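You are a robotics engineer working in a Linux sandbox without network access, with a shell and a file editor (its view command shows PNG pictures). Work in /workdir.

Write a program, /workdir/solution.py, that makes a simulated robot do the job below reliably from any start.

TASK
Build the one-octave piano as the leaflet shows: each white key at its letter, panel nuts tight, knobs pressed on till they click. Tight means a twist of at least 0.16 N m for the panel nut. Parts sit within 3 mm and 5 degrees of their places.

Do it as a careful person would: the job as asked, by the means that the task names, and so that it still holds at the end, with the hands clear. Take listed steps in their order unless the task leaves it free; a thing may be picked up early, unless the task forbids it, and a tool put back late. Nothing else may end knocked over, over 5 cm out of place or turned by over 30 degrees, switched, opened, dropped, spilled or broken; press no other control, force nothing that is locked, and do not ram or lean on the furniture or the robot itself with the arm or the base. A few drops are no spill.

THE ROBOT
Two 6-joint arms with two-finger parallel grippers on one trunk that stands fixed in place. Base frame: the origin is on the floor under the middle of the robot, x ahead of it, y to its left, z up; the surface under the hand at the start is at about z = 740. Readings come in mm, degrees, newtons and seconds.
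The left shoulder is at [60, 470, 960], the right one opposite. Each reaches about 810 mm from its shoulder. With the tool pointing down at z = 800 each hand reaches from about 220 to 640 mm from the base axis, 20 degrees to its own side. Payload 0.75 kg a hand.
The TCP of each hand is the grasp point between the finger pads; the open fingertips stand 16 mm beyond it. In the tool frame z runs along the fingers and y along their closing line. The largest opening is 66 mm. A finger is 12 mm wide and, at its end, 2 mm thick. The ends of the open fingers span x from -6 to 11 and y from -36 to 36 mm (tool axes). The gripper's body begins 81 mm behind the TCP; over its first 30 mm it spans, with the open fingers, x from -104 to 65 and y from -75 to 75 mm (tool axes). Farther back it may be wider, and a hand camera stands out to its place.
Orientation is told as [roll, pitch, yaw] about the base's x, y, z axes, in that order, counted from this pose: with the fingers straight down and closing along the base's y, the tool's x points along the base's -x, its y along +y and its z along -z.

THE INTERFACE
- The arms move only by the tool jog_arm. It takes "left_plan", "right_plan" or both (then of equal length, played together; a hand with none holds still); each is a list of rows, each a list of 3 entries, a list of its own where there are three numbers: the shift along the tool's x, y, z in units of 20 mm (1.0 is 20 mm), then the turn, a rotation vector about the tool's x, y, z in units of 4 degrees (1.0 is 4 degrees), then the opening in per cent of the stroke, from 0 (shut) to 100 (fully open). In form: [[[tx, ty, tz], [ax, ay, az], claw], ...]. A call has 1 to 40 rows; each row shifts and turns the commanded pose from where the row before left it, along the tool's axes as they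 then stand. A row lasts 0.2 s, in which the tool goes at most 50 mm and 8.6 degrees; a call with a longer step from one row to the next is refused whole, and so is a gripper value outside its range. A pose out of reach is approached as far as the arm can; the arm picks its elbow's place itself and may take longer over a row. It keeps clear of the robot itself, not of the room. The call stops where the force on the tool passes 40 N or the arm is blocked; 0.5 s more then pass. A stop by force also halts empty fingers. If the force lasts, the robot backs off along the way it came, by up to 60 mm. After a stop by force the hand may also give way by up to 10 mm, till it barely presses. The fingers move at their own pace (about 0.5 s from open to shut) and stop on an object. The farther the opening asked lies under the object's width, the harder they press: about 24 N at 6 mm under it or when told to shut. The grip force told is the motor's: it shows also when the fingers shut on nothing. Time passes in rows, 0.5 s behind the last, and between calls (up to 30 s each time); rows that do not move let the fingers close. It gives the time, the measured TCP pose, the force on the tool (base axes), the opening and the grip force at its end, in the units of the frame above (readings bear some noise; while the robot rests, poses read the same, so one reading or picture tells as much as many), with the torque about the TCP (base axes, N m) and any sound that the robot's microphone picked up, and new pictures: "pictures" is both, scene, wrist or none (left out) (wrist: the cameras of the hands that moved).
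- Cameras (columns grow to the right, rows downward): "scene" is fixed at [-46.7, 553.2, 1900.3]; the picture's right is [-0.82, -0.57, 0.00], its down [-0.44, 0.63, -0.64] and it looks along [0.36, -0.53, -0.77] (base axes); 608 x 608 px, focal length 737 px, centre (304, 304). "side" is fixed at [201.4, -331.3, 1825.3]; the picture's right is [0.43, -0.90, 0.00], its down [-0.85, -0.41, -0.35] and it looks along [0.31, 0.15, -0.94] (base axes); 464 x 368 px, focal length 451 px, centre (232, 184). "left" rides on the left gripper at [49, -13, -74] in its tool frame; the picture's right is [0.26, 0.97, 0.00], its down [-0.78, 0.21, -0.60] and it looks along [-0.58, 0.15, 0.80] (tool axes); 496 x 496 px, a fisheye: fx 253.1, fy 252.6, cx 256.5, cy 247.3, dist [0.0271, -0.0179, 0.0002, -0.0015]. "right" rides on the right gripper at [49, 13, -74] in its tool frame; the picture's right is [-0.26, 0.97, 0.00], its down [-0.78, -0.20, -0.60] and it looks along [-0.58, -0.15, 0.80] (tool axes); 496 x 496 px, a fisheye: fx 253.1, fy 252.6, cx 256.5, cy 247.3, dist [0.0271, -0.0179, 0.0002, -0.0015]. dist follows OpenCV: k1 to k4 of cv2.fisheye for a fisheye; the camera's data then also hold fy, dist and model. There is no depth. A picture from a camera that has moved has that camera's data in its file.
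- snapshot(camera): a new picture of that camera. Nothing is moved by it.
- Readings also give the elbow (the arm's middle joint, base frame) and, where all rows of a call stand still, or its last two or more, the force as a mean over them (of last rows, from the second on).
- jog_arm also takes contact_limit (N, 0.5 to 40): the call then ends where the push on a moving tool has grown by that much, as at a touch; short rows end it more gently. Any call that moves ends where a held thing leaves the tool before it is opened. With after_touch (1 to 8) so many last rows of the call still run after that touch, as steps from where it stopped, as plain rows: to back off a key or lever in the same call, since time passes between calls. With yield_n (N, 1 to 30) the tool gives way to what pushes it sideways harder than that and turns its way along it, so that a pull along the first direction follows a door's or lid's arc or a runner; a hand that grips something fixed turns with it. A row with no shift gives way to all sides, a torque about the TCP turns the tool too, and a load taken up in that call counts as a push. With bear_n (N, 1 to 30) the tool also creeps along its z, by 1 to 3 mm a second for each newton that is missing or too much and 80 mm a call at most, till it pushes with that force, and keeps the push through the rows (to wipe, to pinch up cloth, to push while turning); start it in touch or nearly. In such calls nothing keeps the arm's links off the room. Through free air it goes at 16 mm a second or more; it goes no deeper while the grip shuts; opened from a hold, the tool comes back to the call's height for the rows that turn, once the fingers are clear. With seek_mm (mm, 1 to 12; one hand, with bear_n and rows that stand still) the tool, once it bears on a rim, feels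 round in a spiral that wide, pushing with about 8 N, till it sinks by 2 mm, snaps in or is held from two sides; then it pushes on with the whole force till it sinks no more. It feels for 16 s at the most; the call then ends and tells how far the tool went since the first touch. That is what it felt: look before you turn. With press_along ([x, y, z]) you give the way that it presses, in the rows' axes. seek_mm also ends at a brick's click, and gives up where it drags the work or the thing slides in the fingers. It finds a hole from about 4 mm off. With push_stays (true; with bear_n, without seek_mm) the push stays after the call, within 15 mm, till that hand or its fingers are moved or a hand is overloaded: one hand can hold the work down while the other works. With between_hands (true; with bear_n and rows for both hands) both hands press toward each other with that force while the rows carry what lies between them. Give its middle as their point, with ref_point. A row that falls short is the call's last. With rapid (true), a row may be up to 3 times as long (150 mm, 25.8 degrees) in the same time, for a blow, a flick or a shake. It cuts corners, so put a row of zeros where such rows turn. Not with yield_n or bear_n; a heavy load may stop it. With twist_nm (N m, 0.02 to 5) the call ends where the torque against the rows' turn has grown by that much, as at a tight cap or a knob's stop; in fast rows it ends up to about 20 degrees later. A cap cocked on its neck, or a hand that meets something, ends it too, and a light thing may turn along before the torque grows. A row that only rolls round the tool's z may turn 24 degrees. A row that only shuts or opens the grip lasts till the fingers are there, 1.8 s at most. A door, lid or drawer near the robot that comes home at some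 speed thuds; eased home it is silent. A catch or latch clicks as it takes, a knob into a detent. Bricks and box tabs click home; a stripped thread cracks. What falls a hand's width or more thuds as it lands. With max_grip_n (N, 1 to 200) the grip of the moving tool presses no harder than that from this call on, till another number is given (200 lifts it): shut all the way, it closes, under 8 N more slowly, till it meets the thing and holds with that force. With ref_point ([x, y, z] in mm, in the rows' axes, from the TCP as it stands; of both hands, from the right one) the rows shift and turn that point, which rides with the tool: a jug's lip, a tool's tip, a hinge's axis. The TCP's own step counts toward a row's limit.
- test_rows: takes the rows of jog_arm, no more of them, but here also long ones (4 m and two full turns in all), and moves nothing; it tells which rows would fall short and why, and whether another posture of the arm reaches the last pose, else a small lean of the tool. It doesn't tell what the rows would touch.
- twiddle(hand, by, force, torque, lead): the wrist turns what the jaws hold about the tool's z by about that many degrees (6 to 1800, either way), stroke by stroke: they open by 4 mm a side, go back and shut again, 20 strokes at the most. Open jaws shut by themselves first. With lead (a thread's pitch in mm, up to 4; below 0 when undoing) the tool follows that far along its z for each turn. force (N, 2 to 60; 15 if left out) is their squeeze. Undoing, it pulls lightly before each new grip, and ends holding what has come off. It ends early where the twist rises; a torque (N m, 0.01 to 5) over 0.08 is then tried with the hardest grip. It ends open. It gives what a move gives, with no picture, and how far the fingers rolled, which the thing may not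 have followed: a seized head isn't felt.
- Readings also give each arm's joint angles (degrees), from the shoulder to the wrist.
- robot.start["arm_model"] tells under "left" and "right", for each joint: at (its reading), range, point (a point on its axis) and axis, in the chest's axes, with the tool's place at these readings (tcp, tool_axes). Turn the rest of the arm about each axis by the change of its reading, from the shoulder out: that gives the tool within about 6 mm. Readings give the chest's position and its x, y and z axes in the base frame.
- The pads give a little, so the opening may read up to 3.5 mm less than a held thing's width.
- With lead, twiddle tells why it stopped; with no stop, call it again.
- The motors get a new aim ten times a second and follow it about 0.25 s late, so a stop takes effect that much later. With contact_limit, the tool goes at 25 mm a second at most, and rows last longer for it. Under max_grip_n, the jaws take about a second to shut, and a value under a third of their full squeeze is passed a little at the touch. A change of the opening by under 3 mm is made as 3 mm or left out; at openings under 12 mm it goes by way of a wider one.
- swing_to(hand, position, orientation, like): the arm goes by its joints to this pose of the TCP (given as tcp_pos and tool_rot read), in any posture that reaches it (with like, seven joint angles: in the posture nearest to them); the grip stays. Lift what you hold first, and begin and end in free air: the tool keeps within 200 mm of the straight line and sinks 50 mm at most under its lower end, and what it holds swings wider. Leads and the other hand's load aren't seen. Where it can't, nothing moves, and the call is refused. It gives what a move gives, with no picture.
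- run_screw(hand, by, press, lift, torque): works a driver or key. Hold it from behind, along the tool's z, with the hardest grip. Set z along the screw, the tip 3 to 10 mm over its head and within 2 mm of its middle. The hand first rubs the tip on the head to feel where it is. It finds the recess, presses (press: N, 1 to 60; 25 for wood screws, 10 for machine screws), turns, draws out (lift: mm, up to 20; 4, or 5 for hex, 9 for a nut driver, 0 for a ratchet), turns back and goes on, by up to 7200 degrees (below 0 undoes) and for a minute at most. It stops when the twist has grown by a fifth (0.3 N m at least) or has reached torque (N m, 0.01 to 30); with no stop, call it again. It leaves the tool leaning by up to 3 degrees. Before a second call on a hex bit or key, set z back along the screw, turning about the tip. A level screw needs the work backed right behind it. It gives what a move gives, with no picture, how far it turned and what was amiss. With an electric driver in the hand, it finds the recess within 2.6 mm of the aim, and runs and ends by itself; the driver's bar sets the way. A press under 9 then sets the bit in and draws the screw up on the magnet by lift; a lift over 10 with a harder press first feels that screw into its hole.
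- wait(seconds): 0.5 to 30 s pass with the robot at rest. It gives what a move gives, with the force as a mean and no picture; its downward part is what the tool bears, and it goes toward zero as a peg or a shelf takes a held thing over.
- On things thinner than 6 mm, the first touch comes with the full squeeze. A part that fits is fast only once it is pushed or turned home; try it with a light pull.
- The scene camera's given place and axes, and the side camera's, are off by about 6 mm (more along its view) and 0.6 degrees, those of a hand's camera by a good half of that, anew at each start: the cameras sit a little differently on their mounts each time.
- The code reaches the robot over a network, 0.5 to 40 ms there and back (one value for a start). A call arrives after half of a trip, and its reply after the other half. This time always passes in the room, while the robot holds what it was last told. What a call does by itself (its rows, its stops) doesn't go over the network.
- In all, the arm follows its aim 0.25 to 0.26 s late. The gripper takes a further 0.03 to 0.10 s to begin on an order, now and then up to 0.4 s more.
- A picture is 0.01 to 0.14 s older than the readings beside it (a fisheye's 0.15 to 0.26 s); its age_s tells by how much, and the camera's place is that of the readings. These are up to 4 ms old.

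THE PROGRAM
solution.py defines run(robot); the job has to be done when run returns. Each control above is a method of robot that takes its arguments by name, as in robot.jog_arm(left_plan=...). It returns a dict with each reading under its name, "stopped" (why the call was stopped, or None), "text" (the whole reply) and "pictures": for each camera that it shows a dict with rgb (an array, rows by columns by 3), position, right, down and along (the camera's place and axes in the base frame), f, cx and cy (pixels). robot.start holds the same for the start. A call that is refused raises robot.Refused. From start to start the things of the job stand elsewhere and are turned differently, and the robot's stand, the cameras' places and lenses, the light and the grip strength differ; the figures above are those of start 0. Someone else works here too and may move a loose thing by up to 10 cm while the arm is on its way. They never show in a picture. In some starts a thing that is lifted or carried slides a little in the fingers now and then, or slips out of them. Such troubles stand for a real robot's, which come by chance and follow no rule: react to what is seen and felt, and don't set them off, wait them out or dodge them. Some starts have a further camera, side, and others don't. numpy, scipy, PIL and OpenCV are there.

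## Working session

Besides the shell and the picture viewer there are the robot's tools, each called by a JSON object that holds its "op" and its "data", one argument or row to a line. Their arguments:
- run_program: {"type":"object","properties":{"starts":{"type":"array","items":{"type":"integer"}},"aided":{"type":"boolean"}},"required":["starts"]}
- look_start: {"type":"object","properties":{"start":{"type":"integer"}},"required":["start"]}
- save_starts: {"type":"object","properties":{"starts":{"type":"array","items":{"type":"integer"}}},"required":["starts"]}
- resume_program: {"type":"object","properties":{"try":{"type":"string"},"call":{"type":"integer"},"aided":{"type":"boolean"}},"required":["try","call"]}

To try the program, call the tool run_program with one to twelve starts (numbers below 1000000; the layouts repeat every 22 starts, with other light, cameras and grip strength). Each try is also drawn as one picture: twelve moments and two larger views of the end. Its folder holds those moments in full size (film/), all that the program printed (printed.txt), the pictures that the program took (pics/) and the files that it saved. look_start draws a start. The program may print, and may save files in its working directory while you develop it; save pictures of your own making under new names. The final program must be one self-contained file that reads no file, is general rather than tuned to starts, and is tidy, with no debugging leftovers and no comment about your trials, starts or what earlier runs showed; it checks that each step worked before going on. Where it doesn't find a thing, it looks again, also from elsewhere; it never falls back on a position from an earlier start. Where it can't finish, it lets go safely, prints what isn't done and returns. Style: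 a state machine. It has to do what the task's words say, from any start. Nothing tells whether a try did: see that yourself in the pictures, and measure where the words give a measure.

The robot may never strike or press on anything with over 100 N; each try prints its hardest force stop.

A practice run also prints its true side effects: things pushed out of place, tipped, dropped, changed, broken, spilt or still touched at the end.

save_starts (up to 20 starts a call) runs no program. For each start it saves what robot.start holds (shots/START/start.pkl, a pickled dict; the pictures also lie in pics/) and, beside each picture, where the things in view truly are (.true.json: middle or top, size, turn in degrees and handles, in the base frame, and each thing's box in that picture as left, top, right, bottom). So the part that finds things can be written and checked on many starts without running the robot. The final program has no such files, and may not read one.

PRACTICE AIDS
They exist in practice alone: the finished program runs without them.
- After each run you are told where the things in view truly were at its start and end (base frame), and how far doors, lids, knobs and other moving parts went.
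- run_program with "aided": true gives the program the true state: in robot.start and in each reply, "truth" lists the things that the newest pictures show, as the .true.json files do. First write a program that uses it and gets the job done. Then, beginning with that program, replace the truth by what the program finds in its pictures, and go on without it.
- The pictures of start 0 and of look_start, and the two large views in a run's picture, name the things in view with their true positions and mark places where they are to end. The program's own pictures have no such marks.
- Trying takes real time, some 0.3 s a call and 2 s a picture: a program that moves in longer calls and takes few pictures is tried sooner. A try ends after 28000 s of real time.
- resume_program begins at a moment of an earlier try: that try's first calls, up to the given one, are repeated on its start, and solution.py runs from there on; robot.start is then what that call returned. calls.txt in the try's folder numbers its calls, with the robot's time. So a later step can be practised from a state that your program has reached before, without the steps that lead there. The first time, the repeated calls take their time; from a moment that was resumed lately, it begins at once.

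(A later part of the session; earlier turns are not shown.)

```bash
cd /workdir; cat lib/50_arm.py lib/60_plan.py
```

```text
# ---------------------------------------------------------------- moving an arm

TIP = np.array([3.7, 0.0, 16.0])


class Trouble(Exception):
    """A step did not work."""


def line(side, start, end, step):
    """Poses on the straight way between two tool poses, turning the way round that the wrist can."""
    D = Rotation.from_matrix(end[:3, :3] @ start[:3, :3].T)
    change = inverse(side, end) - inverse(side, start)
    spin = math.degrees(2 * math.atan2(*D.as_quat()[2:]))
    spin += 360 * round((change[0] - change[5] - spin) / 360)
    swing = untwist(turn(2, -spin) @ frame(D.as_matrix()))
    n = int(max(norm(end[:3, 3] - start[:3, 3]) / step, math.hypot(spin, norm(swing)) / min(5.0, step / 3))) + 1
    return [frame((turn(2, u * spin) @ twist(u * swing) @ start)[:3, :3], start[:3, 3] + u * (end[:3, 3] - start[:3, 3]))
            for u in np.arange(1, n + 1) / n]


def angles_of(T):
    return Rotation.from_matrix((T @ DOWN)[:3, :3]).as_euler('xyz', degrees=True)


def pose_from(position, angles):
    return frame(Rotation.from_euler('xyz', angles, degrees=True).as_matrix(), position) @ DOWN


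def on_grid(T):
    """A pose as coarse as the robot keeps its command."""
    return pose_from(T[:3, 3].round(1), angles_of(T).round(2))


class Arm:
    """Drives one soft arm to true poses.  It aims beyond each joint's sag and friction, and learns both."""
    FULL_GAP = 66.0
    ROCK = np.array([0.6, 0.7, 0.0])
    STIFFNESS = 3750.0

    def __init__(self, robot, world, side):
        self.robot, self.world, self.side, self.hand = robot, world, side, world.hands[side]
        self.sag = np.array([0.0, -1.0, -0.42, 0.0, 0.0, 0.0])
        self.friction = np.array([0.15, 0.72, 0.4, 0.1, 0.1, 0.1])
        self.opening, self.reply, self.doubt, self.clicks = self.FULL_GAP, robot.start, 1.0, 0
        self.aim, self.aim_known, self.rows_sent = self.reading(robot.start, side), False, 0

    @staticmethod
    def reading(reply, side):
        return pose_from(reply[side + '_tcp_pos'], reply[side + '_tool_rot'])

    @property
    def pose(self):
        return self.hand.pose

    @property
    def gap(self):
        return self.reply[self.side + '_finger_gap']

    @property
    def thrust(self):
        return self.reply[self.side + '_contact_force'][2]

    @property
    def torque(self):
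        return self.reply[self.side + '_ft_torque'][2]

    def call(self, control, **arguments):
        try:
            self.reply = getattr(self.robot, control)(**arguments)
        except self.robot.Refused as refusal:
            raise Trouble(f'the robot refused a move ({refusal})') from refusal
        self.clicks += bool(re.search('heard:.*(snap|click)', self.reply['text']))
        self.world.moved(self.hand, inverse(self.side, self.reading(self.reply, self.side)))
        return self.reply

    def regain_aim(self):
        """Command a pose outright, where the hand stands; this also clears what rounding has added up."""
        self.aim, self.aim_known, self.rows_sent = on_grid(forward(self.side, self.hand.q + self.sag)), True, 0
        self.call('swing_to', hand=self.side, position=self.aim[:3, 3].tolist(), orientation=angles_of(self.aim).tolist(),
                  like=list(self.reply[self.side + '_joint angles']))

    def row(self, step=np.zeros(6)):
        step = np.r_[step[:3].round(1), step[3:].round(2)]
        self.aim, self.rows_sent = on_grid(self.aim @ twist(step)), self.rows_sent + step.any()
        return [(step[:3] / 20).tolist(), (step[3:] / 4).tolist(), 100 * float(min(self.opening / self.FULL_GAP, 1))]

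    def send(self, aims, rest, picture=False, **options):
        """Play commanded poses as rows, and some rows of rest; True if they all ran."""
        rows = []
        for aim in aims:
            step = untwist(inv(self.aim) @ aim)
            for left in range(int(max(norm(step[:3]) / 48, norm(step[3:]) / 8.3)) + 1, 0, -1):
                rows.append(self.row(untwist(inv(self.aim) @ aim) / left))
        return self.play(rows + [self.row()] * rest, picture, **options)

    def play(self, rows, picture=False, **options):
        while rows:
            batch, rows = rows[:40], rows[40:]
            self.call('jog_arm', **{self.side + '_plan': batch}, pictures='wrist' if picture and not rows else 'none', **options)
            if self.reply['stopped']:
                self.aim, self.aim_known = on_grid(self.reading(self.reply, self.side)), False
                return False
        return True

    def roll_to(self, angle, pace, sink=0.0, picture=False, **options):
        """Turn the last joint alone, by so many degrees a row, sinking by so many mm a turn; True if it got there."""
        by = angle - self.hand.q[5]
        n = int(abs(by) / pace) + 1
        rows = [self.row(np.array([0, 0, sink / 360, 0, 0, 1]) * by / n) for _ in range(n)]
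        return self.play(rows + [self.row()] * picture, picture, **options)

    def follow(self, poses, picture=False, free=True):
        """Lead the tool through true poses.  In free air, where it comes to rest teaches sag and friction."""
        q = np.vstack([self.hand.q, self.hand.readings_for(np.array(poses))])
        way = np.clip((q[1:] - q[np.maximum(np.arange(len(poses)) - 1, 0)]) / 0.04, -1, 1)
        aims = [forward(self.side, v) for v in q[1:] + self.sag + way * self.friction]
        if not self.send(aims, 2 if picture else 1, picture):
            raise Trouble(f'the {self.side} arm was stopped ({self.reply["stopped"]})')
        self.doubt = min(self.doubt + 0.15 + np.abs(q[-1] - q[0])[:3].sum() / 20, 1.5)
        if free:
            steady = np.abs(q[-1] - q[max(len(q) - 3, 0)])[:3].min() > 0.1 and len(poses) < 4
            gain = self.doubt / (self.doubt + 1) if steady else 0.25
            short = gain * np.clip(q[-1] - self.hand.q, -0.6, 0.6) * (np.abs(way[-1]) > 0.9)
            self.doubt *= 1 - gain * steady
            self.sag += 0.7 * short
            self.friction = np.clip(self.friction + 0.3 * short * way[-1], (0.05, 0.4, 0.2, 0.03, 0.03, 0.03), (0.3, 1.3, 0.7, 0.2, 0.2, 0.2))

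    def move(self, *goals, step=20.0, picture=False, free=True):
        """Go straight from goal to goal, slowing down before the last."""
        poses = [self.pose]
        for goal in goals:
            poses += line(self.side, poses[-1], goal, step)
        last = untwist(inv(poses[-1]) @ poses[-2])
        if norm(last[:3]) > 5 or norm(last[3:]) > 1.5:
            poses[-1:-1] = [poses[-1] @ twist(u * last) for u in (0.35, 0.08)]
        self.follow(poses[1:], picture, free)

    def rocked(self, pose, notches, point=TIP):
        """A pose tipped about a point of the tool.  One notch more at each step keeps every joint turning, so that none sticks."""
        pivot = apply(pose, point)
        return shift(*pivot) @ twist(np.r_[0, 0, 0, turn(2, self.hand.q[0])[:3, :3] @ self.ROCK * notches]) @ shift(*-pivot) @ pose

    def step_to(self, goal, picture=False, free=True):
        """A short, exact move."""
        self.follow([self.pose @ twist(0.55 * untwist(inv(self.pose) @ goal)), goal], picture, free)

    def push(self, pose, force):
        """Bear straight down on what the tool meets at this pose, by aiming each joint beyond it."""
        q = self.hand.readings_for(pose)
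        levers = np.degrees((pose[:3, :3] @ jacobian(self.side, q)[:3])[2])
        return self.send([forward(self.side, q + self.sag - levers * force / self.STIFFNESS)], 3)

    def miss(self, goal, points=TIP):
        """How far these points of the tool lie from where the goal has them."""
        return apply(self.pose, points) - apply(goal, points)

    def set_opening(self, opening, picture=False):
        self.opening = opening
        self.send([], 6, picture)

    def view(self):
        """The newest picture of this hand."""
        pictures = self.reply['pictures'] if self.side in self.reply['pictures'] else self.robot.snapshot(camera=self.side)['pictures']
        return View(pictures[self.side])


# ---------------------------------------------------------------- grips, ways and free room

JOINT_MARGIN = np.array([5, 1.2, 5, 5, 4, 5])
EASY_REACH = 572.0
HOVER, RELEASE = 42.0, 4.0
Grip = namedtuple('Grip', 'tool held width span cost final')
Leg = namedtuple('Leg', 'side grip opening spot')


def pinches(x, y, z, headings, width, cost, final=True, leans=range(-30, 46, 5)):
    """Grips with the fingertips at one place of a part, the camera toward each heading, at every lean toward it."""
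    found = []
    for heading, lean in itertools.product(headings, leans):
        tool = shift(x, y, z + 5 * abs(math.sin(math.radians(lean)))) @ turn(2, heading) @ turn(1, lean) @ turn(0, 180) @ shift(*-TIP)
        found.append(Grip(tool, tool, width, width, cost + (lean / 16) ** 2, final and abs(lean) < 26))
    return found


@functools.cache
def grips(part):
    found = []
    if part.kind == 'white':
        x, width = tail_x(part), float(np.ptp(part.shape.boxes[-3, 0]))
        for y, z, heading in itertools.product((-12, 3, 16, 27), (3, 7), (-90, 90)):
            found += pinches(x, y, z, [heading], width, ((y - 10) / 16) ** 2 + z / 4 + 2 * (heading > 0))
        found += pinches(0, -45, 3, (-90, 90), 22.6, 5, False) + pinches(x, 50, 3, (-90, 90), width, 3, False)
        found += pinches(x, 45.3, 14.5, (0, 180), 13, 5, False)
    elif part.kind == 'black':
        for y, heading in itertools.product((-25, -12, 0), (-90, 90)):
            found += pinches(0, y, 14.5, [heading], 9.5, ((y - 8) / 16) ** 2 + 1.5 * (heading > 0))
        for y in (-30, 8, 32):
            found += pinches(0, y, 3, (-90, 90), 11.7, ((y - 8) / 20) ** 2, False)
        found += pinches(0, 24.9, 14.5, (0, 180), 13, 4, False)
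    elif part.kind == 'board':
        for x in (-45, -30, -15, 0, 15, 30, 45):
            found += pinches(x, 8.9, 3, (0, 180), 12.4, (x / 22) ** 2)
    elif part.kind == 'panel':
        for x in (-25, 0, 25):
            found += pinches(x, 0, 1.2, (0, 180), 58, (x / 20) ** 2)
    elif part.kind == 'case':
        leans = (-20, -10, 0, 10, 20)
        for side in (-1, 1):
            for x in (25, 70):
                found += pinches(side * x, -79.9, 13.2, (0, 180), 4.2, 1, leans=leans) + pinches(side * x, 79, 36, (0, 180), 6, 0, leans=leans)
            for y, z in ((-68, 15), (-25, 15), (33, 37), (70, 37)):
                found += pinches(side * 107.5, y, z, (-90, 90), 21, 0, leans=leans)
    else:
        found = pinches(0, 0, 4, range(0, 360, 30), 2 * float(part.shape.hi[0]), 0, False)
        found = [g._replace(final=True, tool=g.tool @ shift(TIP[0]), held=g.held @ shift(TIP[0])) if g.cost == 0 else g for g in found]
    return found


def skewed(grip, yaw, roll):
    """A grip that comes in askew, for the sake of reach; the part swings into line as the fingers shut."""
    tip, a, b = apply(grip.tool, TIP), math.radians(abs(yaw)), math.radians(abs(roll))
    span = round(grip.width / math.cos(a) + 22 * math.tan(a) + 16 * b)
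    swing = turn(2, yaw) @ twist(np.r_[0, 0, 0, roll * np.cross(grip.tool[:3, 1], (0, 0, 1))])
    tool = shift(*tip + (0, 0, (span / 2 + 5) * b)) @ swing @ shift(*-tip) @ grip.tool
    return grip._replace(tool=tool, span=span, cost=grip.cost + (yaw / 11) ** 2 + (roll / 5) ** 2)


@functools.cache
def hand_points(gap):
    """Points on the skin of the fingers, the camera and the gripper's body."""
    points = [(x, side * (gap / 2 + y), 16 - back) for back in (0, 3, 6, 9, 13, 18, 25, 35, 46) for side in (-1, 1)
              for x in np.linspace(-1.3 - 0.36 * back, 8.7 + 0.21 * back, 5) for y in (0, 1.8 + 0.42 * back)]
    points += itertools.product((-26, 0, 28), (-gap / 2 - 27, -gap / 2, gap / 2, gap / 2 + 27), (-45,))
    points += itertools.product((35, 65), (-30, 0, 30), (-66,))
    points += itertools.product(np.linspace(-104, 65, 7), np.linspace(-75, 75, 7), (-81,))
    points += itertools.product((-104, 65), (-75, 75), (-111,))
    return np.array(points)


def skin(shape):
    """Points on the edges of a shape."""
    return shape.edges[::3, :3]


def spread_out(poses, points):
    return points @ np.swapaxes(poses[:, :3, :3], 1, 2) + poses[:, None, :3, 3]


def raised(T, height):
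    return shift(z=height) @ T


class Planner:
    """Chooses grips, ways and places that the arms reach and that touch nothing."""

    def __init__(self, world):
        self.world = world

    def clearance(self, X, without=(), up_to=20.0):
        """For each set of points, how far it stays from all known things."""
        least = np.full(X.shape[:2], up_to)
        for shape, T in self.world.obstacles(without):
            local = (X - T[:3, 3]) @ T[:3, :3]
            near = ((local > shape.lo - up_to) & (local < shape.hi + up_to)).all(2)
            if near.any():
                least[near] = np.minimum(least[near], shape.distance(local[near]))
        return least.min(1, initial=up_to)

    def strain(self, side, tools):
        """A cost for nearing the ends of the joints at these poses and above them; infinite beyond."""
        q = self.world.hands[side].readings_for(np.stack([tools, raised(tools, HOVER)]))
        room = (np.minimum(q - JOINT_LOW, JOINT_HIGH - q) / JOINT_MARGIN - 1).min((0, 2))
        return np.where(room > 0, 3 * np.exp(-np.abs(room) / 1.8), np.inf)

    def rate(self, side, choices, pose, play, without=()):
        """The cost of having each grip, opened by play, on a part at this pose; infinite where it cannot be."""
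        tools = pose @ np.array([g.tool for g in choices])
        cost = self.strain(side, tools)
        k = np.flatnonzero(np.isfinite(cost))
        if len(k):
            X = spread_out(tools[k], np.array([hand_points(min(choices[i].span + play, Arm.FULL_GAP)) for i in k]))
            room = np.minimum(self.clearance(X, without, 6.0), 1.5 * (X[..., 2].min(1) - TABLE_Z))
            cost[k] += np.where(room > 0.2, 1.5 * np.exp(-np.abs(room) / 1.5), np.inf)
        return cost

    def pick_costs(self, side, thing, choices):
        """The cost of each grip on a thing where it lies, and the opening to come down with."""
        plays = np.array([12.0, 8.0, 5.0])
        costs = np.array([self.rate(side, choices, thing.pose, play) + (12 - play) / 4 for play in plays])
        return costs.min(0), np.array([g.span for g in choices]) + plays[costs.argmin(0)]

    def seat_costs(self, thing, choices, seat):
        """The cost of each grip for fitting a part, and how high above its seat it has to be let go."""
        drops = np.array([0.0, 3.0, 6.0])
        costs = np.array([self.rate('right', choices, raised(self.world.case.pose @ seat, drop), RELEASE, [thing]) + drop / 2 for drop in drops])
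        return costs.min(0), drops[costs.argmin(0)]

    def fitting(self, thing, grip):
        """The seat of a held part, turned as suits wrist and camera if the part is round, and the height to let go at."""
        options, grip = [], grip._replace(tool=inv(thing.local), span=grip.width)
        for yaw in range(0, 360, 15) if thing.shape.round else [0]:
            seat = thing.part.seat @ turn(2, yaw)
            cost, drop = self.seat_costs(thing, [grip], seat)
            hand = self.world.hands['right']
            roll = hand.readings_for(self.world.case.pose @ seat @ grip.tool)[5]
            cost += (roll / 110) ** 4 + max(roll, 0) / 40 * (thing.part.kind == 'nut') + norm((seat @ grip.tool @ hand.mount)[:2, 3]) / 30
            options.append((cost[0], seat, drop[0]))
        return min(options, key=lambda o: o[0])[1:]

    def turning_grip(self, nut):
        """The grip on a nut that leaves the wrist the most room to turn it."""
        finals = [g for g in grips(nut.part) if g.final]
        return min(finals, key=lambda g: abs(self.world.hands['right'].readings_for(nut.pose @ g.tool)[5] + 110))

    def handiest(self, part):
        """The thing to serve as this part: of loose ones that are alike, the one that is easiest to take."""
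        def trouble(thing):
            choices = grips(thing.part)
            return min((self.pick_costs(side, thing, choices)[0] + [g.cost + 8 * (side == 'left' or not g.final) for g in choices]).min()
                       for side in SHOULDER)

        thing = self.world.thing(part)
        alike = [t for t in self.world.things if t.part.kind == part.kind and t.found and t.parent is None]
        if part.kind in ('black', 'nut') and thing.parent is None and alike:
            best = min(alike, key=trouble)
            thing.part, best.part = best.part, part
        return self.world.thing(part)

    def leg(self, thing):
        """The next move of a part: straight to its seat, or to a spot on the table from where it can go there."""
        finals = [g for g in grips(thing.part) if g.final]
        at_seat = self.seat_costs(thing, finals, thing.part.seat)[0] + [g.cost for g in finals]
        if thing.shape.round:
            at_seat[:] = at_seat.min()
        if not np.isfinite(at_seat).any():
            return None
        costs, openings = self.pick_costs('right', thing, finals)
        k = np.argmin(costs + at_seat)
        direct = Leg('right', finals[k], openings[k], None) if np.isfinite(costs[k] + at_seat[k]) else None
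        if costs[k] + at_seat[k] < at_seat.min() + 6:
            return direct
        cost, ferry = self.ferry(thing, self.picks(thing), finals, at_seat)
        return ferry if cost + 3 < costs[k] + at_seat[k] else direct

    def lay_aside(self, thing, leg):
        """A leg that ends with the held part on the table, to be taken anew; without a spot if there is none."""
        finals = [g for g in grips(thing.part) if g.final]
        ferry = self.ferry(thing, [(0, leg.side, leg.grip, leg.opening)], finals, np.array([g.cost for g in finals]))[1]
        return ferry or leg._replace(spot=None)

    def spots(self, thing):
        """Free places on the table, with a cost for a near neighbour."""
        yaws = [0] if thing.shape.round else range(0, 360, 20)
        poses = np.array([on_table(x, y, yaw) for x in range(290, 620, 25) for y in range(-500, 260, 25) for yaw in yaws])
        X = spread_out(poses, thing.shape.edges[::8, :3])
        on_top = X[:, :, 0].min(1) > self.world.front
        room = self.clearance(X[on_top], [thing], 25.0)
        return poses[on_top][room > 9], (25 - room[room > 9]) / 8

    def ferry(self, thing, picks, finals, at_seat):
        """The cheapest way, by one of these picks, to a spot where a final grip can be had: its cost and its leg."""
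        spots, crowded = self.spots(thing)
        after = np.array([self.strain('right', spots @ finals[k].tool) + at_seat[k] for k in np.argsort(at_seat)[:12]]).min(0)
        after = np.where(np.isfinite(after), after, 30 + norm(spots[:, :2, 3] - SHOULDER['right'][:2]) / 20) + crowded
        after += norm(spots[:, :2, 3] - thing.pose[:2, 3]) / 300
        options = []
        for cost, side, grip, opening in picks:
            total = cost / 2 + self.strain(side, spots @ grip.held) + after
            options += [(total[i], Leg(side, grip, opening, spots[i])) for i in np.argsort(total)[:10]]
        best = np.inf, None
        for cost, leg in sorted(options, key=lambda o: o[0])[:40]:
            cost += self.rate(leg.side, [leg.grip._replace(tool=leg.grip.held, span=leg.grip.width)], leg.spot, 10, [thing])[0]
            best = min(best, (cost, leg), key=lambda o: o[0])
        return best

    def picks(self, thing):
        """The best ways for either hand to take a thing, skewed ones only if need be: cost, side, grip and opening."""
        options, plain = [], grips(thing.part)
        for skews in ([], [(yaw, 0) for yaw in (-30, -15, 15, 30)], itertools.product((-30, -15, 0, 15, 30), (-15, 15))):
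            choices = [skewed(g, *skew) for skew in skews for g in plain if not g.final and thing.part.kind in ('white', 'black')]
            choices = choices if skews else plain
            for side in SHOULDER if choices else ():
                costs, openings = self.pick_costs(side, thing, choices)
                costs += [g.cost for g in choices]
                options += [(costs[k], side, choices[k], openings[k]) for k in np.argsort(costs)[:10] if np.isfinite(costs[k])]
            if any(option[0] < 14 for option in options):
                break
        return options

    def stretch(self, case_poses, parts):
        """How far the farthest of these seats lies from the right shoulder."""
        seats = spread_out(case_poses, np.array([part.seat[:3, 3] for part in parts]))
        return norm(seats[..., :2] - self.world.hands['right'].stand[:2, 3] - SHOULDER['right'][:2]).max(1)

    def pull(self, parts):
        """A pull that brings the seats nearer: the grip, its opening and the case's poses on the way; None if there is no room."""
        case, choices = self.world.case, grips(CASE)
        costs, openings = self.pick_costs('right', case, choices)
        costs += [g.cost for g in choices]
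        places = {tuple(apply(choices[k].tool, TIP)[:2].round()): k for k in np.argsort(-costs) if np.isfinite(costs[k])}
        rim, inside = np.vstack([CASE.shape.edges[::3, :3] * (1, 1, 0) + (0, 0, z) for z in (1, 18)]), [case, *self.world.seated()]
        rim = rim[(np.abs(rim[:, :2]) > CASE.shape.hi[:2] - 1).any(1)]
        margin = min(9.0, self.clearance(apply(case.pose, rim)[None], inside)[0] - 0.5)
        toward = math.degrees(math.atan2(*(SHOULDER['right'] - case.pose[:3, 3])[1::-1]))
        now, options = max(self.stretch(case.pose[None], parts)[0], EASY_REACH), []
        for (place, k), heading in itertools.product(places.items(), toward + np.arange(-75, 76, 15)):
            poses = self.slide(case.pose, np.array(place), heading)
            turned = np.abs([yaw_of(inv(self.world.case_at_first) @ T) for T in poses])
            free = (self.clearance(spread_out(poses, rim), inside, 10.0) > margin) & np.isfinite(self.strain('right', poses @ choices[k].tool))
            cost = np.maximum(self.stretch(poses, parts), EASY_REACH) + 0.6 * np.arange(len(poses)) + 0.3 * turned + 2 * costs[k]
            good = np.logical_and.accumulate(free & (turned < 22)) & (cost < now - 6)
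            options += [(cost[n], choices[k], openings[k], poses[:n + 1]) for n in np.flatnonzero(good) if n > 1]
        return next((o[1:] for o in sorted(options, key=lambda o: o[0])[:120] if self.leaves_room(o[3][-1])), None)

    def leaves_room(self, pose):
        """True if the parts that would lie close to the case at this pose could still be taken."""
        case, before = self.world.case, self.world.case.local
        gaps = [(t, *(CASE.shape.distance(apply(inv(T) @ t.pose, skin(t.shape))).min() for T in (pose, before)))
                for t in self.world.things[1:] if t.found and t.parent is None]
        case.local = pose
        try:
            return all(np.isfinite([self.rate(side, grips(t.part), t.pose, 10).min() for side in SHOULDER]).any()
                       for t, new, old in gaps if new < min(35, old - 2))
        finally:
            case.local = before

    @staticmethod
    def slide(pose, place, heading, step=6.0, gyration=150.0):
        """The poses of the case while one place of it is pulled along a straight line."""
        poses, way = [], step * turn(2, heading)[:3, 0]
        for _ in range(28):
            v = way @ pose[:3, :3]
            angle = math.degrees((place[0] * v[1] - place[1] * v[0]) / (gyration ** 2 + place @ place))
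            pose = shift(*way) @ pose @ shift(*place) @ turn(2, angle) @ shift(*-place)
            poses.append(pose)
        return np.array(poses)

    def within_reach(self, side, tool):
        """The pose, drawn toward the shoulder if the arm is too short for it."""
        inward = np.r_[(SHOULDER[side] - tool[:3, 3])[:2], 0]
        poses = np.array([shift(*(d * inward / norm(inward))) @ tool for d in range(0, 120, 2)])
        return poses[np.argmax(self.world.hands[side].readings_for(poses)[:, 2] > JOINT_LOW[2] + 1)]

    def hover(self, side, tool, gap):
        """A pose over a grip from which to look at it."""
        poses = np.array([self.within_reach(side, raised(tool, HOVER + more)) for more in range(0, 60, 8)])
        free = self.clearance(spread_out(poses, hand_points(gap)), [WALL, LEAFLET_STAND]) > 9
        return poses[np.argmax(free) if free.any() else -1]

    def way(self, side, goal, gap, held=None):
        """Goals for going up, across at the lowest safe height, and down to a pose."""
        start, points = self.world.hands[side].pose, hand_points(gap)
        if held:
            points = np.vstack([points, apply(held.local, skin(held.shape))])
        lowest = [apply(T, points)[:, 2].min() - TABLE_Z for T in (start, goal)]
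        for height in range(40, 150, 8):
            ends = [self.within_reach(side, raised(T, max(0, height - low))) for T, low in zip((start, goal), lowest)]
            X = spread_out(np.array([ends[0], *line(side, *ends, 10)]), points)
            if self.clearance(X[:, X[..., 2].min(0) < TABLE_Z + 90], [held, WALL, LEAFLET_STAND]).min() > 12 and X[..., 2].min() > TABLE_Z + 33:
                break
        return [*ends, goal]
```

```bash
cd /workdir; cat lib/70_job.py; cat src/dev.py
```

```text
# ---------------------------------------------------------------- the job

State = enum.Enum('State', 'SURVEY CHOOSE FIND PULL PICK SET_DOWN FIT SCREW PRESS CHECK RECOVER FINISH')
PARK = dict(left=shift(300, 400, 950) @ DOWN, right=shift(330, -400, 950) @ DOWN)
VIEWPOINTS = dict(right=((380, -170), (490, -200), (540, -340), (560, -480), (370, -480), (290, -340), (280, -150)),
                  left=((380, 70), (490, 110), (590, 210), (450, 250), (310, 230), (280, 60)))
FINGERTIPS = TIP + [(-25, 0, 0), (25, 0, 0)]
NUDGED = np.array([0.7, 0.7, 0, 0, 0, 0.3])
STROKE, THREAD_PITCH, THREAD_LENGTH, TIGHT = 130.0, 1.0, 6.5, 0.21


class Job:
    """The state machine.  Each state is a method that does one step, checks it and names the next state."""

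    def __init__(self, robot):
        self.world = World({side: inverse(side, Arm.reading(robot.start, side)) for side in SHOULDER})
        self.arms = {side: Arm(robot, self.world, side) for side in SHOULDER}
        self.planner = Planner(self.world)
        self.todo, self.fast, self.state = list(LEAFLET), set(), State.SURVEY
        self.arm = self.thing = self.leg = self.tug = self.seat = None
        self.count = Counter()

    def step(self):
        try:
            self.state = getattr(self, self.state.name.lower())()
        except Trouble as trouble:
            print(f'{self.todo[0].name}: {trouble}')
            self.trace('TROUBLE', trouble)
            self.state = State.RECOVER

    # ---- helpers

    @property
    def held(self):
        return self.thing if self.thing is not None and self.arm is not None and self.thing.parent is self.arm.hand else None

    def spent(self, what, limit):
        """Count one more attempt for the present part; True if that is one too many."""
        self.count[self.todo[0], what] += 1
        return self.count[self.todo[0], what] > limit

    def use(self, side):
        """Take this arm into use, with the other one out of its way."""
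        if self.arm is not None and self.arm.side != side:
            self.travel(PARK[self.arm.side])
        self.arm = self.arms[side]
        return self.arm

    def travel(self, goal, picture=False):
        arm = self.arm
        way = self.planner.way(arm.side, goal, arm.opening if self.held is None else arm.gap, self.held)
        if not arm.aim_known or arm.rows_sent > 150:
            arm.move(way[0], step=10, free=False)
            arm.regain_aim()
        arm.move(*way, picture=picture)

    def look(self, focus=None):
        view = self.arm.view()
        view.hide_hand(self.arm.hand.mount, self.arm.gap)
        if self.held:
            self.world.loosen(self.held, (0.3, 0.1, 0.3, 0.1, 0.6, 0.1), inv(self.held.local) @ shift(*TIP))
        self.world.look(self.arm.hand, view, focus)

    def viewpoint(self, side, place, yaw, height):
        return self.planner.within_reach(side, shift(*place, TABLE_Z + height) @ turn(2, yaw) @ DOWN)

    def look_from(self, side, place, yaw, height, focus=None):
        self.use(side).opening = Arm.FULL_GAP
        self.travel(self.viewpoint(side, place, yaw, height), picture=True)
        self.look(focus)

    def come_down(self, thing, grip, opening):
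        """Look at a thing from above and put the open fingers round it; False if it is not as planned."""
        arm, planned, part = self.arm, thing.pose, thing.part
        arm.opening = Arm.FULL_GAP
        self.travel(self.planner.hover(arm.side, planned @ grip.tool, arm.opening), picture=True)
        self.look(thing)
        if not thing.found or thing.part is not part or norm(apply(thing.pose, skin(part.shape)) - apply(planned, skin(part.shape))).max() > 12:
            return False
        goal, arm.opening = thing.pose @ grip.tool, opening
        above = arm.rocked(raised(goal, 25), -3)
        arm.move(frame(above[:3, :3], (*above[:2, 3], arm.pose[2, 3] - 4)), above, step=8)
        for notches, height in ((-2, 15), (-1, 6), (0, 0)):
            arm.step_to(arm.rocked(raised(goal, height), notches))
        self.trace('down', arm.miss(goal) @ goal[:3, :3])
        if norm(arm.miss(goal, FINGERTIPS)).max() > 3:
            raise Trouble(f'the fingers did not get down round the {part.name}')
        return True

    def shut(self, grip):
        self.arm.set_opening(0)
        if not grip.width - 4.5 < self.arm.gap < grip.span + 2.5:
            raise Trouble(f'the fingers shut to {self.arm.gap:.1f} mm')

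    def let_go(self, parent, play):
        """Open the fingers a little and leave the held part where it is."""
        self.world.attach(self.held, parent)
        self.arm.set_opening(self.leg.grip.width + play)
        self.arm.move(raised(self.arm.pose, 14), step=4, free=False)

    def over_seat(self, height):
        """The tool's pose that has the held part at this height over its seat."""
        thing, meet = self.thing, self.thing.part.meets.max()
        return self.arm.rocked(self.world.case.pose @ raised(self.seat, height) @ inv(thing.local), min(0, (meet - height) / 5),
                               apply(thing.local, thing.part.sockets.mean(0)))

    def socket_offsets(self):
        """How far each socket of the part is from its place, in the case's axes."""
        part = self.thing.part
        return apply(inv(self.world.case.pose @ part.seat) @ self.thing.pose, part.sockets) - part.sockets

    def ease_down(self, start, end):
        """Lower the held part in small steps and look; True if its sockets have come along."""
        heights = np.linspace(start, end, int((start - end) / 1.6) + 2)[1:]
        for height in heights:
            self.arm.follow([self.over_seat(height)], picture=height == heights[-1], free=False)
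            self.trace(height)
        self.look(self.thing)
        self.trace('sockets', self.socket_offsets().ravel())
        return (self.socket_offsets()[:, 2] < np.maximum(self.thing.part.meets - 2, end + 2)).all()

    def on_axis(self, height, sigma):
        """Note that the nut or knob is on its post, at about this height."""
        case = self.world.case
        self.world.put(self.thing, case.pose @ raised(self.thing.part.seat, height), (0.2, 0.2, sigma, 0.3, 0.3, 0), case)

    def coaxial(self, height, roll):
        """The tool's pose that has the fingers' ends on the post's axis, this high over the seat, at this angle of the last joint."""
        tool = self.world.case.pose @ raised(self.thing.part.seat, height + TIP[2]) @ DOWN
        return tool @ turn(2, roll - self.arm.hand.readings_for(tool)[5])

    def tighten(self):
        """Turn on slowly against the twist; give the twist that was reached."""
        arm, twists = self.arm, []
        while len(twists) < 4 or (len(twists) < 10 and min(twists[-3:]) < 1.25 * TIGHT):
            arm.roll_to(arm.hand.q[5] + 2.5, 1)
            twists.append(arm.torque)
        self.trace('twists', twists)
        return np.median(twists[-3:])

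    def trace(self, *a):
        pass

    # ---- states

    def survey(self):
        """Look over the table with both hands, learning where each camera sits."""
        world = self.world
        for arm in self.arms.values():
            arm.regain_aim()
        self.arms['left'].move(PARK['left'])
        for side, places in VIEWPOINTS.items():
            arm, shots = self.use(side), []
            before = world.save()
            for place in places:
                arm.move(self.viewpoint(side, place, 0, 190), step=30, picture=True)
                shots.append((arm.hand.q, arm.view()))
            world.restore(before)
            arm.hand.mount = calibrate_mount([view for _, view in shots], inv(forward(side, shots[0][0])) @ shots[0][1].told, arm.gap)
            cameras = []
            for q, view in shots:
                world.moved(arm.hand, q)
                view.hide_hand(arm.hand.mount, arm.gap)
                world.look(arm.hand, view)
                cameras.append((view, arm.hand.camera))
            if side == 'right':
                world.find_wall(cameras[2:])
        self.seek([CASE, *LEAFLET], [(-60, 150)])
        return State.CHOOSE

    def seek(self, parts, outlooks):
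        """Look for these parts round where they were last seen, then all over the table; True once all are found."""
        def missing():
            return [t for t in map(self.world.thing, parts) if not t.found]

        stops = []
        for thing, (yaw, height) in itertools.product([t for t in missing() if t.local is not None], outlooks):
            place = (thing.pose[:3, 3] - 55 * turn(2, yaw)[:3, 0])[:2]
            stops.append(('right' if norm(place - SHOULDER['right'][:2]) < 640 else 'left', place, yaw, height))
        sides = sorted(VIEWPOINTS, key=lambda side: side != self.arm.side)
        stops += [(side, place, *outlook) for outlook in outlooks for side in sides for place in VIEWPOINTS[side]]
        for stop in stops:
            if missing():
                self.look_from(*stop)
        return not missing()

    def find(self):
        """Search for the case or the next part."""
        return State.CHOOSE if self.seek([CASE, self.todo[0]], [(0, 140), (-60, 150), (60, 170)]) else State.FINISH

    def choose(self):
        """Decide what the next part needs: a search, a nearer case or a pick."""
        if not self.todo or self.spent('choice', 25):
            return State.FINISH
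        part, world = self.todo[0], self.world
        self.thing = self.planner.handiest(part)
        if not (world.case.found and self.thing.found):
            return State.FIND
        world.note_fixtures()
        stretch = self.planner.stretch(world.case.pose[None], self.todo if part is PANEL else [part])[0]
        if stretch > EASY_REACH + (50 if part is BOARD else 12) and self.thing.parent is None and not self.spent('pull', 6):
            self.tug = self.planner.pull(self.todo)
            if self.tug:
                return State.PULL
        self.leg = self.planner.leg(self.thing)
        return State.PICK if self.leg else State.FINISH

    def pull(self):
        """Draw the case toward the right arm by one of its walls."""
        arm, case = self.use('right'), self.world.case
        grip, opening, poses = self.tug
        planned = case.pose
        if not self.come_down(case, grip, opening):
            return State.CHOOSE
        self.shut(grip)
        start, tip = case.pose, apply(arm.pose, TIP)
        arm.move(*[start @ inv(planned) @ T @ grip.tool for T in poses[:12]], step=7, free=False)
        arm.follow([frame((start @ inv(planned) @ poses[:12][-1] @ grip.tool)[:3, :3], arm.pose[:3, 3])], free=False)
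        moved = (apply(arm.pose, TIP) - tip) * (1, 1, 0)
        arm.set_opening(opening)
        self.world.put(case, self.planner.slide(start, apply(grip.tool, TIP)[:2], yaw_of(frame(np.outer(moved, (1, 0, 0)))), norm(moved) / 28)[-1],
                       (5, 5, 0.05, 0.02, 0.02, 3))
        arm.move(raised(arm.pose, 20), step=6, free=False)
        self.look_from('right', case.pose[:2, 3] - (30, 20), 0, 130, case)
        return State.CHOOSE

    def pick(self):
        """Take the part."""
        arm, thing, grip = self.use(self.leg.side), self.thing, self.leg.grip
        if not self.come_down(thing, grip, self.leg.opening):
            return State.CHOOSE
        self.shut(grip)
        askew = grip.span != grip.width
        seen = untwist(inv(arm.pose @ shift(*TIP)) @ thing.pose @ grip.tool @ shift(*TIP)) * (1, 0, 1, 0, 1, 0)
        self.world.put(thing, arm.pose @ shift(*TIP) @ twist(seen) @ shift(*-TIP) @ inv(grip.held), np.zeros(6), arm.hand)
        self.world.loosen(thing, np.multiply((1, 0.4, 1, 1, 1.5, 1), 4 if askew else 1), grip.held @ shift(*TIP))
        arm.move(raised(arm.pose, 10), step=4, free=False)
        return State.FIT if self.leg.spot is None else State.SET_DOWN

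    def set_down(self):
        """Lay the held part on a free spot of the table."""
        arm, thing, spot = self.arm, self.thing, self.leg.spot
        self.travel(raised(spot, 32) @ inv(thing.local), picture=True)
        self.look(thing)
        for notches, height in ((-2.5, 20), (-1.5, 11), (-0.5, 4), (0, -0.5)):
            arm.step_to(arm.rocked(raised(spot, height) @ inv(thing.local), notches), free=height > 0)
        self.let_go(None, 9)
        self.world.put(thing, on_table(*thing.pose[:2, 3], yaw_of(thing.pose)), (1.5, 1.5, 0.05, 0.02, 0.02, 1.5))
        return State.CHOOSE

    def fit(self):
        """Line the held part up over its pins by sight and lower it onto them."""
        arm, thing, world = self.arm, self.thing, self.world
        part, meet = thing.part, thing.part.meets.max()
        self.seat = self.planner.fitting(thing, self.leg.grip)[0]
        self.travel(self.over_seat(meet + 18), picture=True)
        planned = world.case.pose
        self.look(thing)
        arm.clicks = 0
        for _ in range(4):
            if not world.case.found or norm(untwist(inv(planned) @ world.case.pose)) > 12:
                raise Trouble('the case is not where it was')
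            for height in (12, 7, 2, -2):
                arm.step_to(self.over_seat(meet + height), picture=height == 7, free=height > 0)
                self.trace(meet + height)
                if height == 7:
                    self.look(thing)
            world.loosen(world.case, NUDGED)
            if self.ease_down(meet - 2, meet - 5):
                if thing.shape.round:
                    return State.SCREW if part.kind == 'nut' else State.PRESS
                if self.ease_down(meet - 5, min(self.planner.fitting(thing, self.leg.grip)[1], meet - 6)):
                    self.let_go(world.case, RELEASE)
                    world.put(thing, world.case.pose @ part.seat, (1.2, 1.2, 2, 2, 2, 1.5), world.case)
                    return State.CHECK
            arm.move(self.over_seat(meet + 17), step=4, picture=True, free=False)
            world.loosen(world.case, NUDGED)
            self.look(thing)
        raise Trouble('it does not go onto its pins')

    def screw(self):
        """Run the nut down its stud by one stroke of the wrist, and tighten it when the twist rises."""
        arm, nut = self.arm, self.thing
        if self.spent('stroke', 30):
            return State.FINISH
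        if not self.held:
            arm.roll_to(-STROKE, 22, picture=True)
            self.look(nut)
            goal = self.coaxial(self.socket_offsets()[0, 2] + 4, -STROKE)
            self.trace('nut', self.socket_offsets()[0], 'miss', arm.miss(goal, (0, 0, 16)) @ goal[:3, :3])
            if norm(self.socket_offsets()[0, :2]) > 3:
                raise Trouble('it is not on its stud')
            if norm(arm.miss(goal, (0, 0, 16))) > 1.3:
                for notches, height in ((-2, 9), (-1, 5), (0, 0)):
                    arm.step_to(arm.rocked(raised(goal, height), notches))
                self.trace('   centred', arm.miss(goal, (0, 0, 16)) @ goal[:3, :3])
            self.shut(self.leg.grip)
        height, start = self.socket_offsets()[0, 2], arm.hand.q[5]
        self.on_axis(height, 0.6)
        if height > THREAD_LENGTH - 1.2:
            arm.push(arm.pose, 7)
        if not arm.roll_to(STROKE, 8, THREAD_PITCH, twist_nm=0.2) and arm.gap > self.leg.grip.width - 4.5:
            if self.tighten() > TIGHT or (height < 1.5 and self.spent('tightening', 2)):
                self.fast.add(nut.part)
        self.on_axis(max(0, height - THREAD_PITCH * (arm.hand.q[5] - start) / 360), 0.6)
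        self.world.loosen(self.world.case, NUDGED)
        arm.push(arm.pose, 0)
        arm.set_opening(self.leg.grip.width + 10)
        return State.CHECK if nut.part in self.fast else State.SCREW

    def press(self):
        """Push the knob down its shaft till it clicks: as it is held, or else with the fingertips on its top."""
        arm, knob = self.arm, self.thing
        height = self.socket_offsets()[0, 2]
        if not self.held:
            arm.opening = 0
            top = self.coaxial(height + knob.shape.hi[2], arm.hand.q[5]) @ shift(-TIP[0])
            self.travel(arm.rocked(raised(top, 22), -3))
            for notches, above in ((-2, 13), (-1, 5), (0, 0)):
                arm.step_to(arm.rocked(raised(top, above), notches), free=above > 0)
        home = raised(arm.pose, -height)
        for force in range(6, 37, 3):
            if arm.clicks or arm.thrust > 34 or not arm.push(home, force):
                break
            self.trace('push', force, arm.reply['right_contact_force'], arm.miss(home))
        if arm.clicks:
            self.fast.add(knob.part)
        arm.push(arm.pose, 0)
        if self.held:
            self.let_go(self.world.case, 9)
        self.on_axis(0, 1.5)
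        return State.CHECK

    def check(self):
        """See from above that the part is in its seat; go on with it if it is not, or not fast."""
        arm, thing, world = self.arm, self.thing, self.world
        part, hand = thing.part, arm.pose
        arm.move(raised(hand, 14), step=7, free=False)
        arm.opening = Arm.FULL_GAP
        arm.move(self.planner.hover(arm.side, frame(hand[:3, :3], (thing.pose @ self.leg.grip.held)[:3, 3]), arm.opening), picture=True)
        world.loosen(world.case, NUDGED)
        self.look(thing)
        off = self.socket_offsets()
        self.trace('seated', untwist(inv(part.seat) @ thing.local), '%.2f/%d' % (thing.agreement, thing.edges))
        if thing.shape.round and norm(off[0, :2]) < 3 and off[0, 2] < part.meets[0] - 2:
            if part.kind == 'nut' and (part not in self.fast or off[0, 2] > 2):
                self.fast.discard(part)
                return State.SCREW if self.come_down(thing, self.planner.turning_grip(thing), self.leg.grip.width + 10) else State.CHECK
            if part not in self.fast:
                return State.FINISH if self.spent('press', 3) else State.PRESS
        elif norm(apply(thing.local, skin(part.shape)) - apply(part.seat, skin(part.shape))).max() > 3:
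            return State.CHOOSE
        self.todo.pop(0)
        return State.CHOOSE

    def recover(self):
        """Get the hand free and see what has become of the part."""
        arm, thing, world = self.arm, self.thing, self.world
        if self.spent('recovery', 8):
            return State.FINISH
        world.loosen(world.case, 3 * NUDGED)
        if self.held and arm.gap < self.leg.grip.width - 4.5:
            world.lose(thing)
        if not self.held:
            arm.set_opening(max(arm.opening, arm.gap + 5))
        arm.move(raised(arm.pose, 25), step=5, picture=True, free=False)
        self.look(self.held)
        if self.held:
            self.leg = self.planner.lay_aside(thing, self.leg)
            return State.SET_DOWN if self.leg.spot is not None else State.FINISH
        return State.CHECK if thing is not None and thing.parent is world.case else State.CHOOSE

    def finish(self):
        """Let go of what is still held, and take the hands away."""
        try:
            if self.held and self.leg.spot is not None:
                self.set_down()
            elif self.held:
                self.let_go(self.world.case, RELEASE)
            for side in sorted(PARK, key=lambda side: side != self.arm.side):
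                self.use(side)
                self.travel(PARK[side])
        except Trouble as trouble:
            print(trouble)
        print('Not done: ' + ', '.join(part.name for part in self.todo) if self.todo else 'The piano is built.')


def run(robot):
    job = Job(robot)
    while job.state:
        job.step()


# ================================================================ development hooks
import pickle as _pickle, time as _time, os as _os, io as _io, traceback as _tb
np.set_printoptions(suppress=True, linewidth=200, precision=2)
def _table(robot):
    T = {k: v for k, v in globals().items() if isinstance(v, (type, Shape, Part)) and not k.startswith('_')}
    for p in [CASE, *LEAFLET]: T['part ' + p.name] = p; T['shape ' + p.name] = p.shape
    T['robot'] = robot
    return T
def _dump(obj, path, robot=None):
    ids = {id(v): k for k, v in _table(robot).items() if v is not None}
    class P(_pickle.Pickler):
        def persistent_id(self, o): return ids.get(id(o))
    with open(path, 'wb') as f: P(f).dump(obj)
def _load(path, robot=None):
    T = _table(robot)
    class U(_pickle.Unpickler):
        def persistent_load(self, k): return T[k]
    return U(open(path, 'rb')).load()
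class _Robot:
    def __init__(s, r): s.r, s.n, s.start, s.clock = r, 0, r.start, 0; s.Refused = r.Refused; s.truth = None; s.looks = 0
    def __getattr__(s, k):
        f = getattr(s.r, k)
        def g(**a):
            rep = f(**a); s.n += 1; s.clock = rep.get('clock', s.clock)
            if rep.get('truth'): s.truth = rep['truth']
            if rep.get('stopped') or k not in ('jog_arm', 'swing_to', 'snapshot') or set(a) - {'left_plan', 'right_plan', 'pictures', 'hand', 'position', 'orientation', 'like', 'camera'} or rep.get('sound'):
                _say('CALL', k, {x: y for x, y in a.items() if 'plan' not in x}, ' | '.join(l for l in rep['text'].split('\n') if not l.startswith(('left_', 'chest', 'right_elbow', 'right_joint', 'clock', 'truth', 'right_t', 'right_contact')))[:900])
            return rep
        return g
_R = None; _LOG = None; _MOVES = []
def _say(*a):
    print('[%d %.0fs]' % (_R.n, _R.clock), *a, file=_LOG, flush=True)
def _draw(view, scene):
    im = (255 * (np.clip(view.rgb[:, :, ::-1], 0, 255) / 255) ** .7).astype(np.uint8).copy()
    if scene:
        pr = Probes(view, scene, range(len(scene)), 1, 4)
        if len(pr.uv):
            sh, w = pr.nearest(np.zeros(len(pr.uv)), 3.0); q = w / (pr.strength + 1e-9) * (1 + (sh / 1.8) ** 2) ** 2
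            for uv, s, w, st in zip(pr.uv, sh, q, pr.strength):
                if st > 0.05:
                    cv2.circle(im, tuple(int(v) for v in np.round(uv * 8)), 4, (0, 255, 0) if w > .3 and abs(s) < .6 else (0, 255, 255) if w > .3 and abs(s) < 1.3 else (0, 0, 255) if w > .3 else (255, 0, 255), -1, cv2.LINE_AA, 3)
    return im
_look0, _view0, _send0, _follow0 = World.look, View.__init__, Arm.send, Arm.follow
def _view(self, data): _view0(self, data); self.data = data
def _look(self, hand, view, focus=None):
    _R.looks = getattr(_R, 'looks', 0) + 1; name = 'look/%04d_%03d' % (_R.n, _R.looks)
    _dump((self, hand, view.data, np.packbits(view.free), focus), name + '.pkl'); t0 = _time.process_time()
    was = {t: (t.found, t.part.name) for t in self.things}; p0 = hand.pose
    r = _look0(self, hand, view, focus)
    news = ['%s%s' % ('+' if t.found else '-', t.part.name) for t in self.things if t.found != was[t][0]] + ['%s=>%s' % (was[t][1], t.part.name) for t in self.things if t.found and was[t][0] and t.part.name != was[t][1]]
    _say('look', name[5:], hand.side[0], '%.1fs' % (_time.process_time() - t0), 'jump %.1f' % norm(hand.pose[:3, 3] - p0[:3, 3]), 'case %.2f/%d' % (self.case.agreement, self.case.edges),
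         '%s %.2f/%d' % (focus.part.name, focus.agreement, focus.edges) if focus else '', *news,
         'poor: ' + ','.join('%s %.2f/%d' % (t.part.name, t.agreement, t.edges) for t in self.things if t.found and t.edges > t.least_edges and t.agreement < .35))
    if focus is not None and focus.parent is hand:
        _say('   in hand', untwist(shift(*-TIP) @ focus.local @ _J.leg.grip.held @ shift(*TIP)), 'to seat', untwist(inv(self.case.pose @ focus.part.seat) @ focus.pose))
    return r
def _send(self, aims, *a, **o):
    q0 = self.hand.q; r = _send0(self, aims, *a, **o)
    if len(aims): _MOVES.append((_R.n, _R.clock, self.side, q0, inverse(self.side, np.array(aims)), self.hand.q, getattr(self, 'target', None), self.sag.copy(), self.friction.copy(), _J.state.name, self.reply[self.side + '_contact_force'], self.gap))
    self.target = None
    return r
def _follow(self, poses, *a, **k):
    self.target = self.hand.readings_for(poses[-1]); return _follow0(self, poses, *a, **k)
def _trace(self, *a):
    if not isinstance(a[0], str):
        h = a[0]; R = self.world.case.pose[:3, :3]
        _say('   h %.1f' % h, (self.arm.miss(self.over_seat(h), apply(self.thing.local, self.thing.part.sockets)) @ R).ravel(), np.array(self.arm.reply['right_contact_force']), self.arm.gap)
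    else: _say('  ', *a)
def run(robot):
    global _R, _LOG, _J
    World.look, View.__init__, Arm.send, Arm.follow, Job.trace = _look, _view, _send, _follow, _trace
    _R = _Robot(robot); _LOG = open('log.txt', 'w'); _os.makedirs('look', exist_ok=True); _os.makedirs('state', exist_ok=True)
    if RESUME:
        _J, _R.n, _R.looks = _load(RESUME, _R)
    else: _J = Job(_R)
    if 'PREPARE' in globals(): PREPARE(_J)
    job = _J; t0 = _time.time()
    try:
        while job.state:
            _dump((job, _R.n, getattr(_R, 'looks', 0)), 'state/%04d_%s.pkl' % (_R.n, job.state.name), _R)
            if STOP(job): break
            extra = ''
            if job.state is State.PICK:
                g = job.leg.grip; extra = '%s tip %s lean %.0f head %.0f span %.0f open %.0f %s' % (job.leg.side, apply(g.tool, TIP), math.degrees(math.asin(g.held[2, 0])) * -1, yaw_of(g.held), g.span, job.leg.opening, '' if job.leg.spot is None else job.leg.spot[:2, 3])
            if job.state is State.PULL: extra = 'tip %s from %s %.0f to %s %.0f' % (apply(job.tug[0].tool, TIP), job.world.case.pose[:2, 3], yaw_of(job.world.case.pose), job.tug[2][-1][:2, 3], yaw_of(job.tug[2][-1]))
            if job.state is not State.CHOOSE: _say(job.state.name, job.todo[0].name if job.todo else '', extra)
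            job.step()
    except Exception:
        _say(_tb.format_exc()); print(_tb.format_exc()[-600:])
    _say('end; real %.0f s, cpu %.0f s' % (_time.time() - t0, _time.process_time()))
    _pickle.dump(_MOVES, open('moves.pkl', 'wb'))
```

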